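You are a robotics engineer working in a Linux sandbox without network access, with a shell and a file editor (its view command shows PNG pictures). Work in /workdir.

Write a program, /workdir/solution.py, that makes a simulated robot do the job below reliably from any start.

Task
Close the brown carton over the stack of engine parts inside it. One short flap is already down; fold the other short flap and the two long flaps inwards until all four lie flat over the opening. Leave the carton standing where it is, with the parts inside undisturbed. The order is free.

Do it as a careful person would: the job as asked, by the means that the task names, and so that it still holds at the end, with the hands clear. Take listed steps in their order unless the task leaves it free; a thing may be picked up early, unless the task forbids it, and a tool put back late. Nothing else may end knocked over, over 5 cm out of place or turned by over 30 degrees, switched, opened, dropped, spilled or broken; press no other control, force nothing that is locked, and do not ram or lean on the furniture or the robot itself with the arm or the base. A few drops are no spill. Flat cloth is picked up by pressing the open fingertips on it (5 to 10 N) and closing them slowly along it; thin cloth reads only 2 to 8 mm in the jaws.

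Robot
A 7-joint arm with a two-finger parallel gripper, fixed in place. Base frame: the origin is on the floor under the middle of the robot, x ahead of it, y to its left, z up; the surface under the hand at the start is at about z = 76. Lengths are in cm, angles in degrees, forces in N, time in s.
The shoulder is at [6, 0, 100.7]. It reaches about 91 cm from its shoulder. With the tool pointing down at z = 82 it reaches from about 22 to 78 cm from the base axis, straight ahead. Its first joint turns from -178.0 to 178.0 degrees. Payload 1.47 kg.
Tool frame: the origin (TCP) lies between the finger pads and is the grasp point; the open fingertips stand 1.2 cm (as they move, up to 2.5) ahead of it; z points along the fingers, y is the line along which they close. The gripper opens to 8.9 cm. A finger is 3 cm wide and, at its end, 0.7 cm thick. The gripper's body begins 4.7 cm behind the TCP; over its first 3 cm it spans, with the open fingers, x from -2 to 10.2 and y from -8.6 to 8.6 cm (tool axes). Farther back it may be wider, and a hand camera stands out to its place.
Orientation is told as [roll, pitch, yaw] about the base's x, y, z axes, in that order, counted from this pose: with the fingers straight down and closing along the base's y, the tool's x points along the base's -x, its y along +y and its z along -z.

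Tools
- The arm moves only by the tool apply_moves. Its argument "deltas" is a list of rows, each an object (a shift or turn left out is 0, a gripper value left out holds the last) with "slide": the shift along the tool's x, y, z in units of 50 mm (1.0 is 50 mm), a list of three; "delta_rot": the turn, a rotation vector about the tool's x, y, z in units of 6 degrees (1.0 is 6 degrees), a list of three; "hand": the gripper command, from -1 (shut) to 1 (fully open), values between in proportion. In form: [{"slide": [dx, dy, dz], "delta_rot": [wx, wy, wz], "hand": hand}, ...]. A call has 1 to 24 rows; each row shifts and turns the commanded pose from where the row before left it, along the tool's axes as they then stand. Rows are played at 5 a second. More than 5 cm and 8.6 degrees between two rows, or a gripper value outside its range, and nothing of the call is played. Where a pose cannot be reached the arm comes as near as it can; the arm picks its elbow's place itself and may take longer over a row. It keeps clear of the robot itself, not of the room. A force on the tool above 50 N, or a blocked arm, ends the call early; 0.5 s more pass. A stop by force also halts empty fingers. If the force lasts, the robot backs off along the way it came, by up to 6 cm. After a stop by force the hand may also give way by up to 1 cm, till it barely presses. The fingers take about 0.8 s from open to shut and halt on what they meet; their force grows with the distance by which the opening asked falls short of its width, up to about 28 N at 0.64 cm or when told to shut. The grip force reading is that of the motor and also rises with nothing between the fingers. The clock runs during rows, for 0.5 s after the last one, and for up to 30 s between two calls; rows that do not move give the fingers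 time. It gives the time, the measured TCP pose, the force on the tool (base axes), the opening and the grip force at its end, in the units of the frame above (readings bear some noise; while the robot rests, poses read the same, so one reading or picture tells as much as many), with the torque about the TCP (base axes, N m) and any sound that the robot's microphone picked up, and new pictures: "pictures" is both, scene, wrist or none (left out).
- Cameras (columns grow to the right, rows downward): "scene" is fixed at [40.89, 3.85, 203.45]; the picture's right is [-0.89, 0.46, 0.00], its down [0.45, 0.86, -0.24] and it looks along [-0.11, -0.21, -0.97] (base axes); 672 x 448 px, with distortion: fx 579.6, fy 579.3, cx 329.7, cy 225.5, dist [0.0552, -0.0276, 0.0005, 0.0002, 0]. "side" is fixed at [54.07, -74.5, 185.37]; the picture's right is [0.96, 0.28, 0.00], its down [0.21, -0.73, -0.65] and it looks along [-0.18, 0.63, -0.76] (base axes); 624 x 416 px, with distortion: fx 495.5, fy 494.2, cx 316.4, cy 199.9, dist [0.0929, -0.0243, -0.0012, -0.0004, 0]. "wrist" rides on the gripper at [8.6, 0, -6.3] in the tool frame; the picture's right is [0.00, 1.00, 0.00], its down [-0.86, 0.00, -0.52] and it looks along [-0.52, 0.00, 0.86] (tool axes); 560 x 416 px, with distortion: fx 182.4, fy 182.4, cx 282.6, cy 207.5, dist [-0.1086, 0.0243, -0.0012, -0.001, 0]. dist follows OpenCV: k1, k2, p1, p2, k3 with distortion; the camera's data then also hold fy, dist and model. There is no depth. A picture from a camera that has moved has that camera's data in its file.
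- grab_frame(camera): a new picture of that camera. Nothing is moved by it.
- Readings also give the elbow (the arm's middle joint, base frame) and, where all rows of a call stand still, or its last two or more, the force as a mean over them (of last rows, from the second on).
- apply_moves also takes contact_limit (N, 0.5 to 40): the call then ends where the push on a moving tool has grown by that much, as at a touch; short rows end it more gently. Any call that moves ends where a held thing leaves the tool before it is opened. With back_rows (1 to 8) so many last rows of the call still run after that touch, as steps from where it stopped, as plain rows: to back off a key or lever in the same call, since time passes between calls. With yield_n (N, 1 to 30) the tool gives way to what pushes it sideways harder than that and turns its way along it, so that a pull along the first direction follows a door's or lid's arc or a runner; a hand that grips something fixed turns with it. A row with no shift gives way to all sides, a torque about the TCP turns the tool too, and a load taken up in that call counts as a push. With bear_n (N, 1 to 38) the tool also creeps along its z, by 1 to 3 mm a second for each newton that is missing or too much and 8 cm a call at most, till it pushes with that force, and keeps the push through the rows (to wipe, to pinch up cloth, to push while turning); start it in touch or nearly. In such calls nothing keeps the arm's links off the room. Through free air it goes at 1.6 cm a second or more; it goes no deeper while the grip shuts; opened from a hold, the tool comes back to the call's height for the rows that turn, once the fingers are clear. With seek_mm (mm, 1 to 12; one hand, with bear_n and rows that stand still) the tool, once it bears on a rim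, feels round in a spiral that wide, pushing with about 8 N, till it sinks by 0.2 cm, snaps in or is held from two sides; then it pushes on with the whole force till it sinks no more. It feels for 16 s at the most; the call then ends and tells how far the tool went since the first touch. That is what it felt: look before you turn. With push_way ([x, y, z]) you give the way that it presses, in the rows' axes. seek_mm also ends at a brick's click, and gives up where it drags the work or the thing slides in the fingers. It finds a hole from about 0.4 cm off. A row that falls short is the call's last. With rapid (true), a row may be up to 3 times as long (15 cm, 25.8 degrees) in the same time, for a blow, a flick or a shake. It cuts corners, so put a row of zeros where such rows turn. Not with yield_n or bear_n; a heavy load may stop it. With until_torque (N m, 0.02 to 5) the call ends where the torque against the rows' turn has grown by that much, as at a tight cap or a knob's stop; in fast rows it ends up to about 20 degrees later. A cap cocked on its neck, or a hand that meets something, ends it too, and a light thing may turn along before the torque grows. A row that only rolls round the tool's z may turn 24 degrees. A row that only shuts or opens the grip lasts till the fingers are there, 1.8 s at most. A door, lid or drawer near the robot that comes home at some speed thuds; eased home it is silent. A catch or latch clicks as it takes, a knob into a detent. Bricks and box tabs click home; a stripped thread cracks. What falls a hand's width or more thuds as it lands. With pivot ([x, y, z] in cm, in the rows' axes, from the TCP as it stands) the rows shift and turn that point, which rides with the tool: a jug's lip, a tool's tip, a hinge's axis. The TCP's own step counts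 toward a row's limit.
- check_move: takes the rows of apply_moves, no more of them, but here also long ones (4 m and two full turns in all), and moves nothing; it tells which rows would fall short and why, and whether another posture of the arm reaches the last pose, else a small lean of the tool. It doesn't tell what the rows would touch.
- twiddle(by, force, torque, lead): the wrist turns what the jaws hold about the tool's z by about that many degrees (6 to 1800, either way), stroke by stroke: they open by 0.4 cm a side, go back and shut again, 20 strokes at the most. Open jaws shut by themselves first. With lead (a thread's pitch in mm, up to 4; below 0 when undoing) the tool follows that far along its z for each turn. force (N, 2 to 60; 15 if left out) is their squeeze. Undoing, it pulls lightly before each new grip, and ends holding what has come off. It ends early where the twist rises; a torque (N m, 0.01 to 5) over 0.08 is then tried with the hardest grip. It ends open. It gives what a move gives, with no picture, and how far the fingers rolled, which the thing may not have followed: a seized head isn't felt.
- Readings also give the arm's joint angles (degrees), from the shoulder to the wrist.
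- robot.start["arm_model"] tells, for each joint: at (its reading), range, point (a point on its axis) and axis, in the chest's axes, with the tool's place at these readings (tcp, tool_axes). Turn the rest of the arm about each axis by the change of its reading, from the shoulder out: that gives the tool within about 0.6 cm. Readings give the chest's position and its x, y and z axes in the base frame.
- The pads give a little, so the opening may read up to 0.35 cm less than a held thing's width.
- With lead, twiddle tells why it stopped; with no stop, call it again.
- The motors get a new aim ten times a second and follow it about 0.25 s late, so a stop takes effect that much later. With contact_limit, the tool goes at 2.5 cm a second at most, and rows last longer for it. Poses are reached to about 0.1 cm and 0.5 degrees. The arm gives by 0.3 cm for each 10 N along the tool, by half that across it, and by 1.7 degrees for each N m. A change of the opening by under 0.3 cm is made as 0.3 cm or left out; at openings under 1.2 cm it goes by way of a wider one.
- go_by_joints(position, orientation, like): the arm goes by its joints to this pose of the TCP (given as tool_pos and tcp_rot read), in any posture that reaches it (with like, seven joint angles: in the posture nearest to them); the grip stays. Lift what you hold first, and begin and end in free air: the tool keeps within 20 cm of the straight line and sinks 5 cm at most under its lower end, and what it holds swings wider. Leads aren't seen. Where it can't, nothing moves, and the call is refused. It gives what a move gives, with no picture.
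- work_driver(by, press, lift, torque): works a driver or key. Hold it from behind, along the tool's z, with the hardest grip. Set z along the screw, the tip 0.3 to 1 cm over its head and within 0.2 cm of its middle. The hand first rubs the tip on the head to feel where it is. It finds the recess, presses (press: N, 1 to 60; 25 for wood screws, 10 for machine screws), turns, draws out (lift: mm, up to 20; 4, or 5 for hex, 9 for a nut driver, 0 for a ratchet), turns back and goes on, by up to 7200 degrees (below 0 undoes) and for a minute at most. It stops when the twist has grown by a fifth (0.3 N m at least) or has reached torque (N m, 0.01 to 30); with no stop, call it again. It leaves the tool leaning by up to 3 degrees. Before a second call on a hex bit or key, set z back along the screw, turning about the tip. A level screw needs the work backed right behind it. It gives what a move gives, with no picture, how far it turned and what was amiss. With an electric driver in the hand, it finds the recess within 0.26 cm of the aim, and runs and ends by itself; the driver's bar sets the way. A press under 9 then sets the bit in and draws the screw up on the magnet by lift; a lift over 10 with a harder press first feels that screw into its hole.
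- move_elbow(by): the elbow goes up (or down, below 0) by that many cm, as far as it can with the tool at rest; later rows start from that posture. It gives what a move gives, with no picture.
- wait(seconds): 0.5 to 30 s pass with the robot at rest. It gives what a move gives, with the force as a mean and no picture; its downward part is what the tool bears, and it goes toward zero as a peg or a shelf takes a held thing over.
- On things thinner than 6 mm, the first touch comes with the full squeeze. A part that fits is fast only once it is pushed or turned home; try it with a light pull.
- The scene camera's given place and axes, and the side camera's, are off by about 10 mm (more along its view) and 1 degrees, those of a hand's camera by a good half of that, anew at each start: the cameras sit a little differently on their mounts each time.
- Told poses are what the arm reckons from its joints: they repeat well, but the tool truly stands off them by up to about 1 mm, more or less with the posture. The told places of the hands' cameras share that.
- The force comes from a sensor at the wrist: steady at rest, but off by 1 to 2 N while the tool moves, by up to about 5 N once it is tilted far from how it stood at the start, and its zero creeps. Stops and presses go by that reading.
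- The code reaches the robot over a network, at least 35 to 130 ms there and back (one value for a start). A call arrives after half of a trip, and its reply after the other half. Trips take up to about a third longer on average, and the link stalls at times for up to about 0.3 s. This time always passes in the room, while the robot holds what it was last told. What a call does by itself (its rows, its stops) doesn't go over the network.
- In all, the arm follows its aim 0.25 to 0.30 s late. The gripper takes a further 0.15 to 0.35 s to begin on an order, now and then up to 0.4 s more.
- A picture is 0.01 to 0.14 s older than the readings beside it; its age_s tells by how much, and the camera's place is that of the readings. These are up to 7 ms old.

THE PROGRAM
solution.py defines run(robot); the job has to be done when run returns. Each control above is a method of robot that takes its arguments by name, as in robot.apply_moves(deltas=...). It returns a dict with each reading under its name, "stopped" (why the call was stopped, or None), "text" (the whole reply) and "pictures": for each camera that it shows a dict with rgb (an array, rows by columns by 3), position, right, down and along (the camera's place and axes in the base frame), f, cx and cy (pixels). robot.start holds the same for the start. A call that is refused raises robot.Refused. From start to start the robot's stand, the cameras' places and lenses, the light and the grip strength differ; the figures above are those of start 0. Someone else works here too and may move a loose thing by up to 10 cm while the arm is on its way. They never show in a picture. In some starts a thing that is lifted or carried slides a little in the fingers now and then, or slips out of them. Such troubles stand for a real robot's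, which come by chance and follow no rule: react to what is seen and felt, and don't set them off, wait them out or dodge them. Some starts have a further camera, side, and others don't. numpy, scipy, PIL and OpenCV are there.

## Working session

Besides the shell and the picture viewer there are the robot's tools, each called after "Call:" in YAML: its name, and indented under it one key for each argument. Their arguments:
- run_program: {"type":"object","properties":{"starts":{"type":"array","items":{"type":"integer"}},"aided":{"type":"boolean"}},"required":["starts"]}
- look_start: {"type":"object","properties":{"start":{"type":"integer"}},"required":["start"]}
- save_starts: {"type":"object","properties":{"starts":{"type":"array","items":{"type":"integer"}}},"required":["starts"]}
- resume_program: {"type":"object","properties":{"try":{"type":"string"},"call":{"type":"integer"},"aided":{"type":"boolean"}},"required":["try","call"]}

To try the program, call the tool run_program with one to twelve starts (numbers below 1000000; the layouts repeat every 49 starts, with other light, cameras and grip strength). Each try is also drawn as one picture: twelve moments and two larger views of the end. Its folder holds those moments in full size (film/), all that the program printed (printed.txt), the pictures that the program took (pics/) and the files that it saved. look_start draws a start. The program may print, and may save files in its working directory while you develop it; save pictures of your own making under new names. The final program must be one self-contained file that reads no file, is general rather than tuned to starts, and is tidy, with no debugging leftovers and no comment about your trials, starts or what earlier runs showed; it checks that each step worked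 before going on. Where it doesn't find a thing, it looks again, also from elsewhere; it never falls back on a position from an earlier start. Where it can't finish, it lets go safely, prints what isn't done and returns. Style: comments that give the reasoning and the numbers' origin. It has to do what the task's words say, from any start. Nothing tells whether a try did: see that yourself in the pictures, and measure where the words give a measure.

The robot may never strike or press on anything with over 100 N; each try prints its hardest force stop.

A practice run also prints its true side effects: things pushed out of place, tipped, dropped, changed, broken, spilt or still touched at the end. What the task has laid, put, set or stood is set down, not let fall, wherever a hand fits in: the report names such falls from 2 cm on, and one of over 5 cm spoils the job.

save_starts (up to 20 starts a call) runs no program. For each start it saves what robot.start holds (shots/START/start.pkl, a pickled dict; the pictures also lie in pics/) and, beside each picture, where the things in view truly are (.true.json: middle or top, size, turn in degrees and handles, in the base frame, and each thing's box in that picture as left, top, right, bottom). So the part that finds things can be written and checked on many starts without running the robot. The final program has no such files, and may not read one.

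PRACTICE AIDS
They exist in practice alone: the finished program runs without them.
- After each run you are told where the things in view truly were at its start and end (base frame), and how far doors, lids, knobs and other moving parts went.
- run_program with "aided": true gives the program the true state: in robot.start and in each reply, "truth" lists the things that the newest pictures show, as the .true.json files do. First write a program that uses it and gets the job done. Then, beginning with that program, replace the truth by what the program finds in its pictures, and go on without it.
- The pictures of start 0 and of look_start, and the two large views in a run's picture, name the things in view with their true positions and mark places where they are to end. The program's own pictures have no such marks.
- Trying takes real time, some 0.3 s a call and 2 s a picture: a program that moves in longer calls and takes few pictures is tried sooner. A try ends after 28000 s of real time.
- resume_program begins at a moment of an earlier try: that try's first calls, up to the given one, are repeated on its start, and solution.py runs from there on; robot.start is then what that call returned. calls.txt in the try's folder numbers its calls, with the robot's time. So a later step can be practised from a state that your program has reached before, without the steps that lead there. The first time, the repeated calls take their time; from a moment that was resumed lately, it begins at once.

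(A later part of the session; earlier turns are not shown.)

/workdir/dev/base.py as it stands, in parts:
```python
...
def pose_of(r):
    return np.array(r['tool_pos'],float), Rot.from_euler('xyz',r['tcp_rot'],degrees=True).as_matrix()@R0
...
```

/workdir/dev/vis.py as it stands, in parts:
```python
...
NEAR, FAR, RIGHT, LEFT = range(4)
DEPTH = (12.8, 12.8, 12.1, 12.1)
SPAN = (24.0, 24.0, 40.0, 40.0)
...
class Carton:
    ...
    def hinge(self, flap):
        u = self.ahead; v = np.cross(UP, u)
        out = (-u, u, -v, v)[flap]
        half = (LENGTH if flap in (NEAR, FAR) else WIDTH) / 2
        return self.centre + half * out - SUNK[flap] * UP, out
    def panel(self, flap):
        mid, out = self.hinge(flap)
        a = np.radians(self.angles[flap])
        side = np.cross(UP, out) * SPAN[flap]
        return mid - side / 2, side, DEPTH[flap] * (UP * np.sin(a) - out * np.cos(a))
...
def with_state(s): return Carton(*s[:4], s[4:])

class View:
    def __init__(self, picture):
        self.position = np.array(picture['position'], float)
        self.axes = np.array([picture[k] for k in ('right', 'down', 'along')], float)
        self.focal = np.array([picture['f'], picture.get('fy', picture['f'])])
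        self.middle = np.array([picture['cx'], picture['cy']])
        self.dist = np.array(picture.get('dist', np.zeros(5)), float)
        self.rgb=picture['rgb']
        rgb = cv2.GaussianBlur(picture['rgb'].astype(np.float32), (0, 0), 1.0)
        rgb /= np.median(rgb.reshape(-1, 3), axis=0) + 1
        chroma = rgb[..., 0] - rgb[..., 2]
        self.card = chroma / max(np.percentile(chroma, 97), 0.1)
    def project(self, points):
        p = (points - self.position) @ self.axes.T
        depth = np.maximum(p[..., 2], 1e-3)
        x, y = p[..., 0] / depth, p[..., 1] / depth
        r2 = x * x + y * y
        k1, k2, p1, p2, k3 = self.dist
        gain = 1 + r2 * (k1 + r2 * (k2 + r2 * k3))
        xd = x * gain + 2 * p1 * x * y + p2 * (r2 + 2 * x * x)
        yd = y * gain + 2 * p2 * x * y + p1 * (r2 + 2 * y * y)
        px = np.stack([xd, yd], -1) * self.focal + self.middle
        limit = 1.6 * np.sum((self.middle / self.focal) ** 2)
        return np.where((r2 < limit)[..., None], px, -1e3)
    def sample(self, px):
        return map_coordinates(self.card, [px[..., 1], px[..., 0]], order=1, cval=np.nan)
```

View /workdir/m.png

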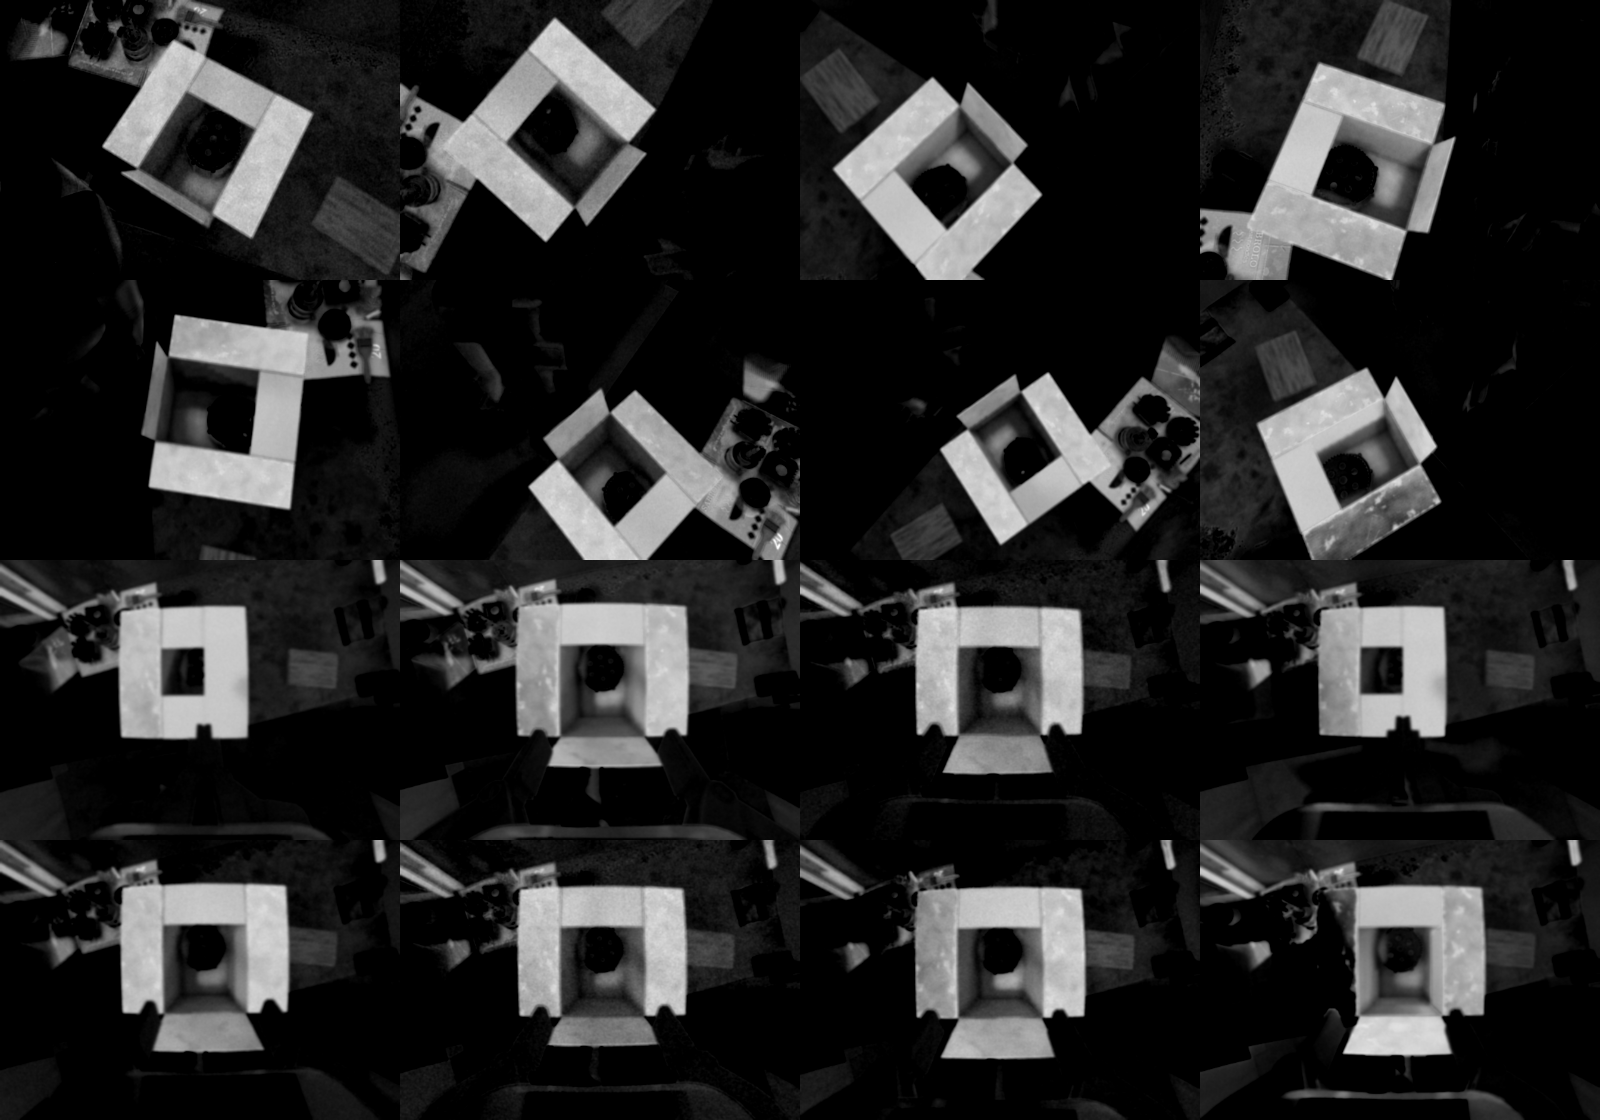

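```bash
cd /workdir; cat > dev/v2.py <<'E'
import sys,pickle; sys.path.insert(0,'dev')
from vis import *
ims=[]
d=pickle.load(open(f'runs/008_start37/log.pkl','rb')); L={l['tag']:l for l in d['log']}
for t,c in (('survey','wrist'),('survey2','wrist'),('left_high','wrist'),('survey3','wrist'),('survey','scene'),('survey','side')):
    ims.append(cv2.resize(L[t]['pictures'][c]['rgb'][...,::-1],(400,296)))
d=pickle.load(open(f'shots/22/start.pkl','rb'))
for c in ('scene','wrist'): ims.append(cv2.resize(d['pictures'][c]['rgb'][...,::-1],(400,296)))
cv2.imwrite('m.png',np.vstack([np.hstack(ims[i:i+4]) for i in range(0,len(ims),4)]))
r=L['survey']['pictures']['wrist']['rgb']; print(r[150,140:230:6].tolist(), np.median(r.reshape(-1,3),0))
for s in range(60):
    d=pickle.load(open(f'shots/{s}/start.pkl','rb'))
    print(s,['%.2f'%((p['rgb'][...,0]>=250).mean()) for p in d['pictures'].values()],end='; ') if (d['pictures']['wrist']['rgb'][...,0]>=250).mean()>.02 else None
E
python3 dev/v2.py
```

```text
[[143, 105, 75], [207, 166, 130], [255, 251, 220], [255, 255, 234], [253, 247, 196], [255, 254, 204], [255, 253, 202], [255, 255, 203], [254, 252, 198], [254, 248, 195], [255, 246, 192], [255, 240, 182], [255, 236, 178], [208, 164, 109], [64, 34, 19]] [123. 107.  93.]
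37 ['0.03', '0.08', '0.07']; 38 ['0.05', '0.05', '0.00']; 52 ['0.00', '0.08', '0.00']; 59 ['0.00', '0.05', '0.00']; 
```

View /workdir/m.png

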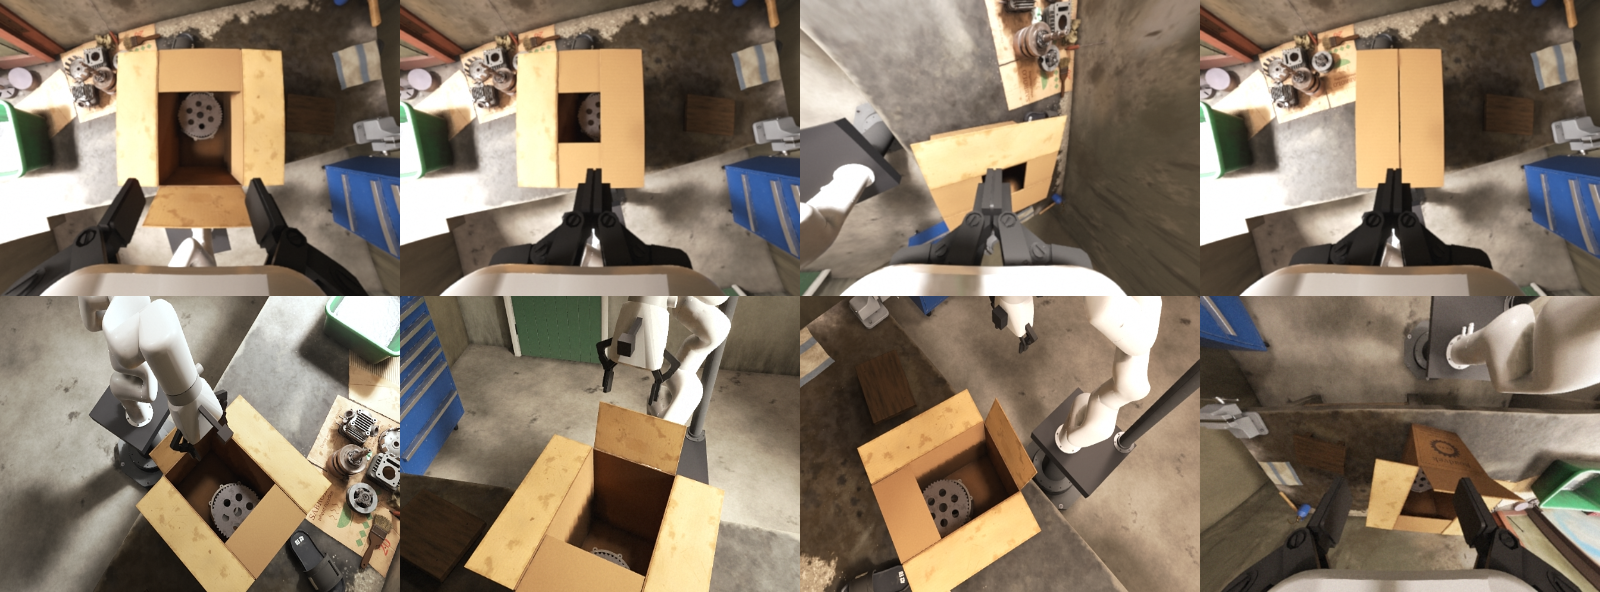

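```bash
cd /workdir; python3 - <<'E'
s=open('dev/vis.py').read()
s=s[:s.index('class View:')]+'''
class View:
    def __init__(self, picture, tool=None):
        self.position = np.array(picture['position'], float)
        self.axes = np.array([picture[k] for k in ('right', 'down', 'along')], float)
        self.focal = np.array([picture['f'], picture.get('fy', picture['f'])])
        self.middle = np.array([picture['cx'], picture['cy']])
        self.dist = np.array(picture.get('dist', np.zeros(5)), float)
        self.raw=picture['rgb']
        self.rgb = cv2.GaussianBlur(picture['rgb'].astype(np.float32), (0, 0), 1.0)
        even = self.rgb / (np.median(self.rgb.reshape(-1, 3), axis=0) + 1)
        chroma = even[..., 0] - even[..., 2]
        chroma /= max(np.percentile(chroma, 97), 0.1)
        self.card = np.clip(4 * (chroma - 0.5), -1, 1)
        glare = (self.rgb[..., 0] > 240) & (self.rgb[..., 0] - self.rgb[..., 2] > 30)
        self.card[glare] = np.maximum(self.card[glare], 0.5)
        self.hand = np.zeros((0, 3, 3))
        if tool is not None:
            p, R = tool
            self.hand = HAND @ R.T
            self.hand[:, 0] += p

    def project(self, points, slip=np.zeros(6)):
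        p = (points - self.position) @ self.axes.T
        p = p + np.cross(np.radians(slip[3:]), p) + slip[:3]
        depth = np.maximum(p[..., 2], 1e-3)
        x, y = p[..., 0] / depth, p[..., 1] / depth
        r2 = x * x + y * y
        scale = np.sqrt(np.minimum(1, 4.5 / np.maximum(r2, 1e-9)))
        x, y, r2 = x * scale, y * scale, r2 * scale ** 2
        k1, k2, p1, p2, k3 = self.dist
        gain = 1 + r2 * (k1 + r2 * (k2 + r2 * k3))
        xd = x * gain + 2 * p1 * x * y + p2 * (r2 + 2 * x * x)
        yd = y * gain + 2 * p2 * x * y + p1 * (r2 + 2 * y * y)
        return np.stack([xd, yd], -1) * self.focal + self.middle

    def sample(self, image, px):
        px = px.astype(np.float32)
        return cv2.remap(image, px[..., 0], px[..., 1], cv2.INTER_LINEAR, borderValue=0)

    def crosses(self, points, panels):
        hit = np.zeros(len(points), bool)
        rays = points - self.position
        for corner, a, b in panels:
            normal = np.cross(a, b)
            t = ((corner - self.position) @ normal) / (rays @ normal + 1e-9)
            q = self.position + t[:, None] * rays - corner
            s, r = q @ a / (a @ a), q @ b / (b @ b)
            hit |= (t > 0) & (s > 0) & (s < 1) & (r > 0) & (r < 1)
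        return hit

HAND = np.array([[[1.5, -2.3, 3.3], [0, 4.6, 0], [0, 0, -6]], [[1.5, -7, -1.2], [0, 14, 0], [0, 0, -8]]], float)

def search(view, carton, reach, yaws):
    cell, half = 0.5, 32
    g = np.arange(-reach - half, reach + half + cell / 2, cell)
    gx, gy = np.meshgrid(g, g)
    pts = carton.centre + np.stack([gx, gy, 0 * gx], -1)
    above = view.sample(view.card, view.project(pts))
    size = int(2 * half / cell) + 1
    best = (-np.inf, None)
    for yaw in yaws:
        trial = Carton(0, 0, 0, yaw, carton.angles)
        flat, raised = np.zeros((2, size, size), np.uint8)
        for f, (c, a, b) in enumerate(trial.panels()):
            if abs(b[2]) > 4:
                b = trial.hinge(f)[1] * 5
                dst = raised
            else:
                dst = flat
            cv2.fillPoly(dst, [np.int32(np.round((np.array([c, c + a, c + a + b, c + b])[:, :2] + half) / cell))], 1)
        band = cv2.dilate(flat, cv2.getStructuringElement(cv2.MORPH_ELLIPSE, (17, 17))) & ~flat & ~raised
        template = (flat / flat.sum() - band / band.sum()).astype(np.float32) / 2
        _, score, _, (i, j) = cv2.minMaxLoc(cv2.matchTemplate(above, template, cv2.TM_CCORR))
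        if score > best[0]:
            x, y, top = carton.centre
            best = (score, Carton(x + i * cell - reach, y + j * cell - reach, top, yaw, carton.angles))
    return best

def border(n):
    t = (np.arange(n) + 0.5) / n
    o = np.zeros(n)
    at = np.concatenate([np.c_[t, o], np.c_[o + 1, t], np.c_[1 - t, o + 1], np.c_[o, 1 - t]])
    return at

LOOP = np.array([[t, 0] for t in np.arange(0, 1, .125)] + [[1, t] for t in np.arange(0, 1, .25)] + [[1 - t, 1] for t in np.arange(0, 1, .125)] + [[0, 1 - t] for t in np.arange(0, 1, .25)])

def paint(view, panels, slip):
    mask = np.zeros(view.card.shape, np.uint8)
    for corner, a, b in panels:
        px = view.project(corner + LOOP @ np.array([a, b]), slip)
        cv2.fillPoly(mask, [np.int32(np.round(px))], 1)
    return mask > 0

def guess_angles(view, carton, slip=np.zeros(6)):
    carton = with_state(carton.state)
    card = view.card * ~paint(view, view.hand, np.zeros(6))
    for f in (RIGHT, LEFT, NEAR, FAR):
        free = card * ~paint(view, np.delete(carton.panels(), f, 0), slip)
        before = carton.angles[f]
        scores = {}
        for angle in (before, *range(0, 201, 4)):
            carton.angles[f] = angle
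            scores[angle] = free[paint(view, [carton.panel(f)], slip)].sum()
        best = max(scores, key=scores.get)
        carton.angles[f] = best if scores[best] > scores[before] + 300 else before
    return carton

def outline(view, carton):
    flaps, at, outside, along = [], [], [], []
    for f in range(4):
        size = np.array([SPAN[f], DEPTH[f]])
        for start, way, out in (((0, 0), (1, 0), (0, -1)), ((0, 1), (1, 0), (0, 1)), ((0, 0), (0, 1), (-1, 0)), ((1, 0), (0, 1), (1, 0))):
            length = size @ way
            for t in np.arange(1, length - 0.9, 1.0):
                flaps.append(f); at.append(start + t * np.array(way) / size)
                outside.append(at[-1] + out / size); along.append(at[-1] + way / size / 2)
    flaps, at, outside, along = map(np.array, (flaps, at, outside, along))
    P, O, A = (on_flaps(carton, flaps, k) for k in (at, outside, along))
    keep = ~view.crosses(O, carton.panels()) & ~view.crosses(P, view.hand)
    return flaps[keep], at[keep], A[keep]

def on_flaps(carton, flaps, at):
    panels = carton.panels()[flaps]
    return panels[:, 0] + at[:, :1] * panels[:, 1] + at[:, 1:] * panels[:, 2]

def find_edges(view, carton, reach, slip):
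    flaps, at, A = outline(view, carton)
    px = view.project(on_flaps(carton, flaps, at), slip)
    way = view.project(A, slip) - px
    way /= np.linalg.norm(way, axis=1, keepdims=True) + 1e-9
    normal = way[:, ::-1] * [1, -1]
    h, w = view.card.shape
    keep = np.all((px > reach + 3) & (px < np.array([w, h]) - reach - 4), axis=1)
    flaps, at, px, way, normal = (k[keep] for k in (flaps, at, px, way, normal))
    if len(px) == 0:
        return flaps, at, px, normal, np.zeros(0, bool)
    steps = np.arange(-reach - 1, reach + 1.1, 0.5)
    line = px[:, None] + steps[:, None] * normal[:, None]
    profile = sum(view.sample(view.rgb, line + k * way[:, None]) for k in (-2, 0, 2)) / 3
    change = np.linalg.norm(profile[:, 4:] - profile[:, :-4], axis=2)
    steps = steps[2:-2]
    pick = np.argmax(change * np.exp(-0.5 * (steps / reach) ** 2), axis=1)
    found = change[np.arange(len(px)), pick] > 12
    return flaps, at, px + steps[pick, None] * normal, normal, found

SPREAD = np.array([5, 5, 1.5, 10, 10, 10, 10, 10.])
def refine(view, carton, slip=np.zeros(6)):
    prior = carton.state.copy()
    for reach in (12, 8, 5, 3):
        flaps, at, px, normal, found = find_edges(view, carton, reach, slip)
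        def misses(state):
            return np.sum((view.project(on_flaps(with_state(state), flaps, at), slip) - px) * normal, axis=1)
        def cost(state):
            return np.r_[soften(misses(state)[found], reach / 4), (state - prior) / SPREAD]
        carton = with_state(least_squares(cost, carton.state, max_nfev=15).x)
    good = found & (np.abs(misses(carton.state)) < 1.5)
    return carton, good, (flaps, at, px, normal)

def soften(r, scale):
    return np.sign(r) * scale * np.sqrt(np.log1p((r / scale) ** 2))
'''
open('dev/vis.py','w').write(s)
E
cat > dev/v3.py <<'E'
import sys,pickle,json,time,glob; sys.path.insert(0,'dev')
from vis import *
from base import pose_of
np.set_printoptions(precision=1,suppress=True,linewidth=200)
def true_carton(T):
    c=(np.array(T['back']['pivot'])+T['front']['pivot'])/2
    return Carton(*c,-13,[T['left']['now'],0,T['front']['now'],T['back']['now']])
if __name__=='__main__':
  for cam in ('scene','side'):
    E=[]
    for s in range(60):
        d=pickle.load(open(f'shots/{s}/start.pkl','rb'))
        T={t['name'].split()[0]:t for f in glob.glob(f'shots/{s}/pics/*.true.json') for t in json.load(open(f))['things']}
        tc=true_carton(T); t=time.time()
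        v=View(d['pictures'][cam]); sc,c=search(v,Carton(50,0,108.5,0,[100,0,180,180]),50,np.arange(-180,180,4))
        E.append(np.r_[s,sc*100,(c.state-tc.state)[:4]])
    E=np.array(E); print(cam,time.time()-t,'score min/med',E[:,1].min(),np.median(E[:,1])); print(E[(np.abs(E[:,2:4]).max(1)>3.5)|(np.abs(E[:,5])>5)|(E[:,1]<55)])
E
python3 dev/v3.py
```

```text
scene 0.14775490760803223 score min/med 52.51343250274658 80.08615374565125
[[ 18.   58.2  -6.5  -3.5   0.  -91. ]
 [ 37.   62.7  -5.   -3.5   0.  -87. ]
 [ 58.   52.5  -7.5   1.5   0.  181. ]]
side 0.14403462409973145 score min/med 44.25055384635925 70.63838541507721
[[  3.   50.3   1.   -1.    0.    1. ]
 [ 13.   53.3   1.    0.    0.    1. ]
 [ 15.   51.7  -1.   -1.    0.    1. ]
 [ 20.   51.6   1.    0.    0.    1. ]
 [ 35.   56.4 -12.5   3.    0.  181. ]
 [ 37.   52.1   0.    0.    0.    1. ]
 [ 52.   44.3  -1.    1.    0.    1. ]]
```

```bash
cd /workdir; cat > dev/v4.py <<'E'
from v3 import *
rng=np.random.default_rng(0)
for run in sorted(glob.glob('runs/00[78]_*')):
    d=pickle.load(open(run+'/log.pkl','rb')); print(run)
    for L in d['log']:
        if not(L['tag'].startswith('survey') or L['tag'].endswith('high')): continue
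        tc=true_carton(L['truth']); v=View(L['pictures']['wrist'],pose_of(L['reading'])); t=time.time()
        c=with_state(tc.state); sc=0
        if L['tag'].startswith('survey'):
            c.state[:2]+=rng.uniform(-8,8,2); c.state[3]+=rng.uniform(-10,10)
            sc,c=search(v,c,14,c.yaw+np.arange(-30,31,2)); c.angles[:]=[100,0,180,180]; c=guess_angles(v,c)
        c,good,_=refine(v,c)
        print('  %-10s'%L['tag'],'%.2f'%sc,c.state-tc.state,len(good),'%.2f'%good.mean(),'%.1fs'%(time.time()-t))
E
python3 dev/v4.py
```

```text
runs/007_start2
  survey     0.74 [ 0.1  0.1 -0.7 -0.1  1.9 -1.4  0.5 -3.4] 234 0.91 0.2s
  near_high  0.00 [ 0.1 -0.1 -0.7 -0.3  1.2 -0.  -0.  -2.9] 114 0.86 0.2s
  right_high 0.00 [ 0.6  0.1  0.3  0.4 -0.  -1.5 -0.4 -0.3] 103 0.90 0.1s
  survey2    0.84 [ 0.1  0.2 -0.4 -0.   6.7 -1.  -2.  -1.6] 215 0.95 0.2s
  left_high  0.00 [-0.4 -0.4 -0.2 -0.2  0.  -0.  -1.4  2.6] 103 0.98 0.2s
  survey3    0.82 [-0.1  0.4 -0.  -0.1  7.9  6.2 -2.9 -2.4] 179 0.97 0.2s
runs/008_start0
  survey     0.81 [ 0.1 -0.5 -0.   0.6  6.2 -3.6 -1.4 -2.3] 234 0.93 0.2s
  near_high  0.00 [ 0.2 -0.2  0.2  0.4  2.   0.  -1.1 -2.8] 110 0.87 0.2s
  right_high 0.00 [-0.4 -0.1  0.1  0.7  0.   0.3 -4.6  2.3] 99 0.95 0.2s
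  survey2    0.88 [-0.1 -0.4  0.5  0.6  6.6 -2.8 -0.8  0.4] 216 0.93 0.2s
  left_high  0.00 [ 0.4 -0.4  0.6  0.9  0.  -2.  -1.2  2.2] 106 1.00 0.1s
  survey3    0.83 [-0.2 -0.3  0.7  0.5  7.3  7.2 -2.4 -2.5] 179 0.97 0.2s
runs/008_start1
  survey     0.74 [ 0.5 -0.7  0.6 -0.2  7.5 -2.  -0.3 -2.2] 238 0.92 0.3s
  near_high  0.00 [ 0.6 -0.8  0.5 -0.1  0.9 -0.  -0.4 -2.3] 120 0.97 0.1s
  right_high 0.00 [-0.5 -0.2  0.4 -0.  -0.  -0.2  0.4  3. ] 100 0.97 0.1s
  survey2    0.84 [ 0.3 -0.5  0.9 -0.1  8.1 -1.6 -1.1  0.5] 216 0.90 0.2s
  left_high  0.00 [ 0.4  0.4  0.8  0.  -0.  -1.9 -1.   1. ] 110 1.00 0.1s
  survey3    0.82 [ 0.3 -0.4  1.1 -0.1  7.   8.7 -2.2 -2.5] 179 0.95 0.2s
runs/008_start13
  survey     0.83 [ 0.3  0.  -0.8  0.2  4.9  0.1 -2.9 -3.5] 238 0.87 0.3s
  near_high  0.00 [ 0.1 -0.2 -0.4  0.1  0.  -0.   0.3 -2.9] 124 0.96 0.1s
  right_high 0.00 [ 0.1  0.2  0.2  0.5 -0.  -0.8  1.9 -0.3] 98 1.00 0.2s
  survey2    0.89 [ 0.1 -0.1 -0.1  0.2  6.1 -0.5 -1.7 -1.3] 217 0.96 0.2s
  left_high  0.00 [ 0.1 -0.3  0.1  0.2  0.  -1.2 -1.3  3.1] 105 1.00 0.1s
  survey3    0.83 [-0.1  0.1  0.2  0.2  8.5  7.  -2.7 -2.6] 178 0.96 0.2s
runs/008_start21
  survey     0.82 [-0.2  0.4  0.2  0.2 -2.3 -0.3  0.8 -2.9] 234 0.92 0.2s
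  near_high  0.00 [ 0.3  0.4 -0.1  0.1  0.5  0.  -0.2 -2.9] 111 0.90 0.2s
  right_high 0.00 [ 0.3 -0.   1.3  0.8 -0.  -1.2  0.7 -1.7] 100 0.94 0.2s
  survey2    0.90 [-0.2  0.4  0.2  0.1  7.1 -0.  -1.7 -1.8] 217 0.97 0.2s
  left_high  0.00 [-0.5  0.2  0.6 -0.2  0.   0.  -1.8 -1.7] 101 0.89 0.1s
  survey3    0.87 [-0.4  0.6  0.5  0.2  8.7  6.6 -2.9 -2.8] 178 0.98 0.2s
runs/008_start3
  survey     0.81 [ 0.8  0.4 -0.6 -0.2  4.4 -2.3  0.1 -3.3] 236 0.90 0.3s
  near_high  0.00 [ 0.5  0.2 -0.6 -0.3  1.2  0.  -0.1 -2.8] 111 0.93 0.1s
  right_high 0.00 [ 0.9  0.   0.2  0.1  0.  -0.8  2.2 -0.1] 104 0.96 0.1s
  survey2    0.86 [ 0.6  0.5 -0.1  0.   7.3 -1.8 -1.8 -0.7] 216 0.94 0.2s
  left_high  0.00 [-0.4  0.1 -0.5 -0.  -0.  -0.  -1.6  1.9] 105 0.98 0.1s
  survey3    0.82 [ 0.5  0.7  0.  -0.1  8.1  7.4 -2.6 -2.5] 179 0.99 0.2s
runs/008_start37
  survey     0.63 [   0.3    0.3   -0.2    0.1 -106.1   -3.3    0.4   -3.1] 223 0.85 0.2s
  near_high  0.00 [ 0.4  0.6 -0.4  0.3  1.2 -0.  -2.2 -3. ] 113 0.93 0.2s
  right_high 0.00 [ 0.4 -0.2  0.4  0.5  0.  -0.9 -2.1  1.7] 103 0.91 0.2s
  survey2    0.76 [ 0.2  0.5  0.1  0.3  7.  -2.  -1.3 -0.7] 215 0.92 0.2s
  left_high  0.00 [-0.7  0.6  0.3 -1.3  0.   0.   0.1  4.1] 101 0.88 0.1s
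  survey3    0.85 [ 0.1  0.6  0.4  0.2  7.5  7.3 -2.3 -2.5] 179 0.96 0.2s
runs/008_start4
  survey     0.71 [ 0.4 -0.3 -0.2 -0.3 -3.2 -2.4  1.2 -3.2] 238 0.91 0.2s
  near_high  0.00 [ 0.4 -0.4 -0.4 -0.3  0.9  0.  -0.6 -2.7] 111 0.97 0.1s
  right_high 0.00 [ 0.1 -0.8  0.1  0.2  0.  -1.5 -6.4 -0.2] 104 0.92 0.2s
  survey2    0.86 [ 0.3 -0.1  0.1 -0.1  7.7 -1.7 -1.6 -1. ] 217 0.93 0.2s
  left_high  0.00 [-0.2  0.6  0.1 -1.6 -0.  -1.4  0.4  3.1] 105 0.90 0.1s
  survey3    0.85 [ 0.3 -0.   0.3 -0.1  7.7  6.3 -2.6 -2.2] 179 0.97 0.2s
runs/008_start5
  survey     0.79 [ 0.9 -1.2 -0.4  0.5 10.6 -3.5 -0.4 -2.4] 237 0.91 0.2s
  near_high  0.00 [ 0.6 -0.7 -0.4  0.5  2.4  0.   0.7 -0.4] 112 0.79 0.2s
  right_high 0.00 [-0.5 -0.7 -0.7  0.6 -0.   1.8 -3.6  5.6] 108 0.90 0.2s
  survey2    0.86 [ 0.7 -1.   0.   0.5  6.8 -2.3 -1.9  0.7] 217 0.93 0.2s
  left_high  0.00 [ 1.3 -0.   0.   0.6  0.  -2.1 -1.2  2.3] 114 1.00 0.1s
  survey3    0.81 [ 0.7 -0.9  0.2  0.3  8.   7.3 -2.4 -2.6] 180 0.96 0.2s
```

```bash
cd /workdir; cat > dev/v5.py <<'E'
from v3 import *
import vis
data=[]
runs=sorted(glob.glob('runs/00[78]_*'))
for i,run in enumerate(runs):
    d=pickle.load(open(run+'/log.pkl','rb'))
    for L in d['log']:
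        if not(L['tag'].startswith('survey') or L['tag'].endswith('high') or L['tag'].endswith('done')): continue
        tc=true_carton(L['truth']); v=View(L['pictures']['wrist'],pose_of(L['reading']))
        c,good,(fl,at,px,n)=refine(v,tc)
        v.rgb=v.card=v.raw=None
        data.append((i,v,tc,fl[good],at[good],px[good],n[good],L['tag']))
def setd(x):
    vis.SPAN=(x[0],x[0],x[1],x[1]); vis.DEPTH=(x[2],x[2],x[3],x[3]); vis.LENGTH=x[4]; vis.WIDTH=x[5]; vis.SUNK=(x[6],x[6],x[7],x[7])
def res(x,sep=False):
    setd(x); out=[]
    for i,v,tc,fl,at,px,n,_ in data:
        out.append(np.sum((v.project(on_flaps(tc,fl,at),x[8+6*i:14+6*i])-px)*n,1))
    if sep: return out
    return np.r_[np.concatenate(out),x[8:]/0.5*2]
x0=np.r_[24,40,12.8,12.1,40,24.5,.4,0,np.zeros(6*len(runs))]
s=least_squares(res,x0,loss='soft_l1',max_nfev=15)
np.set_printoptions(precision=2)
print(s.x[:8]); print(s.x[8:].reshape(-1,6)); print(np.std(s.fun))
from collections import defaultdict
D=defaultdict(list)
for (i,v,tc,fl,at,px,n,tag),r in zip(data,res(s.x,True)):
    for f,a,e in zip(fl,at,r):
        k='hinge' if a[1]==0 else 'free' if a[1]==1 else 'end'
        D[(tag,f,k)].append(e)
for k in sorted(D):
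    if k[0].startswith('survey'): print(k,len(D[k])//9,'%.2f %.2f'%(np.mean(np.abs(D[k])),np.mean(D[k])),end=' | ')
E
python3 dev/v5.py
```

```text
[24.37 39.72 12.78 12.06 39.87 24.42  0.02 -0.17]
[[ 0.04 -0.18  0.32 -0.4  -0.52 -0.06]
 [ 0.29  0.41 -0.33  0.34  0.17 -0.6 ]
 [ 0.45 -0.12 -0.79  0.19 -0.05  0.04]
 [ 0.33 -0.31  0.03 -0.46 -0.43 -0.32]
 [-0.19 -0.23 -0.43 -0.88 -0.36 -0.32]
 [-0.26 -0.42  0.23 -0.08 -0.59 -0.07]
 [-0.43 -0.07 -0.13 -0.15 -0.09 -0.36]
 [ 0.35 -0.37 -0.07 -0.19 -0.48  0.04]
 [ 0.64 -0.57  0.2   0.3   0.24 -0.45]]
1.17314888787508
('survey', np.int64(0), 'end') 8 2.26 -0.11 | ('survey', np.int64(0), 'hinge') 4 2.12 -2.12 | ('survey', np.int64(1), 'free') 23 0.76 -0.76 | ('survey', np.int64(1), 'hinge') 23 0.32 -0.25 | ('survey', np.int64(2), 'end') 18 0.43 -0.36 | ('survey', np.int64(2), 'free') 39 0.29 -0.05 | ('survey', np.int64(2), 'hinge') 25 0.65 -0.32 | ('survey', np.int64(3), 'end') 11 0.96 0.87 | ('survey', np.int64(3), 'free') 38 0.25 -0.07 | ('survey', np.int64(3), 'hinge') 26 1.50 -1.50 | ('survey2', np.int64(0), 'end') 11 0.35 0.20 | ('survey2', np.int64(0), 'free') 12 0.26 0.02 | ('survey2', np.int64(0), 'hinge') 4 0.19 0.00 | ('survey2', np.int64(1), 'end') 3 0.23 -0.23 | ('survey2', np.int64(1), 'free') 12 0.78 -0.78 | ('survey2', np.int64(1), 'hinge') 23 0.32 0.02 | ('survey2', np.int64(2), 'end') 13 0.24 0.05 | ('survey2', np.int64(2), 'free') 14 0.24 -0.15 | ('survey2', np.int64(2), 'hinge') 39 0.25 0.10 | ('survey2', np.int64(3), 'end') 18 0.53 0.32 | ('survey2', np.int64(3), 'free') 38 0.23 -0.04 | ('survey2', np.int64(3), 'hinge') 12 1.22 -1.22 | ('survey3', np.int64(0), 'end') 21 0.77 -0.41 | ('survey3', np.int64(0), 'free') 0 0.40 0.40 | ('survey3', np.int64(0), 'hinge') 4 0.27 0.23 | ('survey3', np.int64(1), 'end') 19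 0.67 0.07 | ('survey3', np.int64(1), 'hinge') 23 0.29 0.26 | ('survey3', np.int64(2), 'end') 13 0.26 -0.04 | ('survey3', np.int64(2), 'hinge') 39 0.23 0.08 | ('survey3', np.int64(3), 'end') 13 0.21 0.09 | ('survey3', np.int64(3), 'hinge') 37 0.66 0.65 | 
```

```bash
cd /workdir; cat > dev/r1.py <<'E'
import numpy as np
Z=np.array([0,0,1.]); u=np.array([np.cos(np.radians(-13)),np.sin(np.radians(-13)),0]); v=np.cross(Z,u)
def need(p,R):
    w=p-24.7*R[:,2]-np.array([6,0,100.7]); a=w@R[:,2]; return np.hypot(a,np.linalg.norm(w-a*R[:,2])-7.6)
for along,lean in ((-6,25),(-5,30),(-5,35),(-8,30),(-11,30),(-14,35)):
  out=[]
  for c in ((54,-22),(59,-22),(64,-17),(59,-12),(69,-27),(74,-17),(59,-32)):
    c=np.array([*c,108.6]); o=-v; H=c+12.2*o; b=np.radians(lean)
    def frame(th):
        al=np.radians(np.clip((th-90)/2,0,45)); zt=-o*np.sin(al)-Z*np.cos(al); xt=o*np.cos(al)-Z*np.sin(al); zt=zt*np.cos(b)+u*np.sin(b)
        return np.column_stack([xt,np.cross(zt,xt),zt])
    def at(th,k=0):
        R=frame(th); t=np.radians(th); return H+along*u+9*(-o*np.cos(t)+Z*np.sin(t))+k*(o*np.sin(t)+Z*np.cos(t))+1.5*R[:,0]-2.5*R[:,2],R
    e,R=at(180,5.9); pre=e-9*R[:,2]+1.5*R[:,0]; po=pre.copy(); po[2]=108.6+6; hi=pre-6*o; hi[2]=108.6+19
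    out.append('%4.1f/%4.1f/%4.1f'%(need(hi,frame(90)),need(po,R),need(pre,R)))
  print(along,lean,*out)
E
python3 dev/r1.py
```

```text
-6 25 61.2/65.3/62.6 62.8/66.4/63.7 62.1/63.6/60.8 57.6/57.9/54.9 69.8/73.7/71.3 66.9/67.5/65.0 69.0/75.2/72.8
-5 30 59.3/63.1/60.3 60.8/64.1/61.4 60.0/61.3/58.4 55.6/55.6/52.5 67.7/71.4/68.9 64.8/65.2/62.6 67.1/73.0/70.5
-5 35 57.0/60.5/57.6 58.4/61.4/58.5 57.4/58.4/55.4 53.0/52.8/49.5 65.1/68.5/65.9 62.0/62.2/59.5 64.7/70.3/67.7
-8 30 58.2/62.1/59.2 59.5/62.9/60.1 58.5/59.8/56.9 54.3/54.4/51.1 66.1/69.8/67.3 62.9/63.4/60.7 65.8/71.8/69.3
-11 30 57.2/61.3/58.3 58.3/61.8/58.9 57.1/58.5/55.5 53.1/53.2/49.9 64.5/68.4/65.8 61.2/61.6/58.8 64.6/70.7/68.2
-14 35 54.3/58.1/55.0 55.0/58.3/55.2 53.4/54.6/51.3 49.8/49.7/46.1 60.6/64.3/61.5 56.8/57.1/54.1 61.3/67.3/64.6
```

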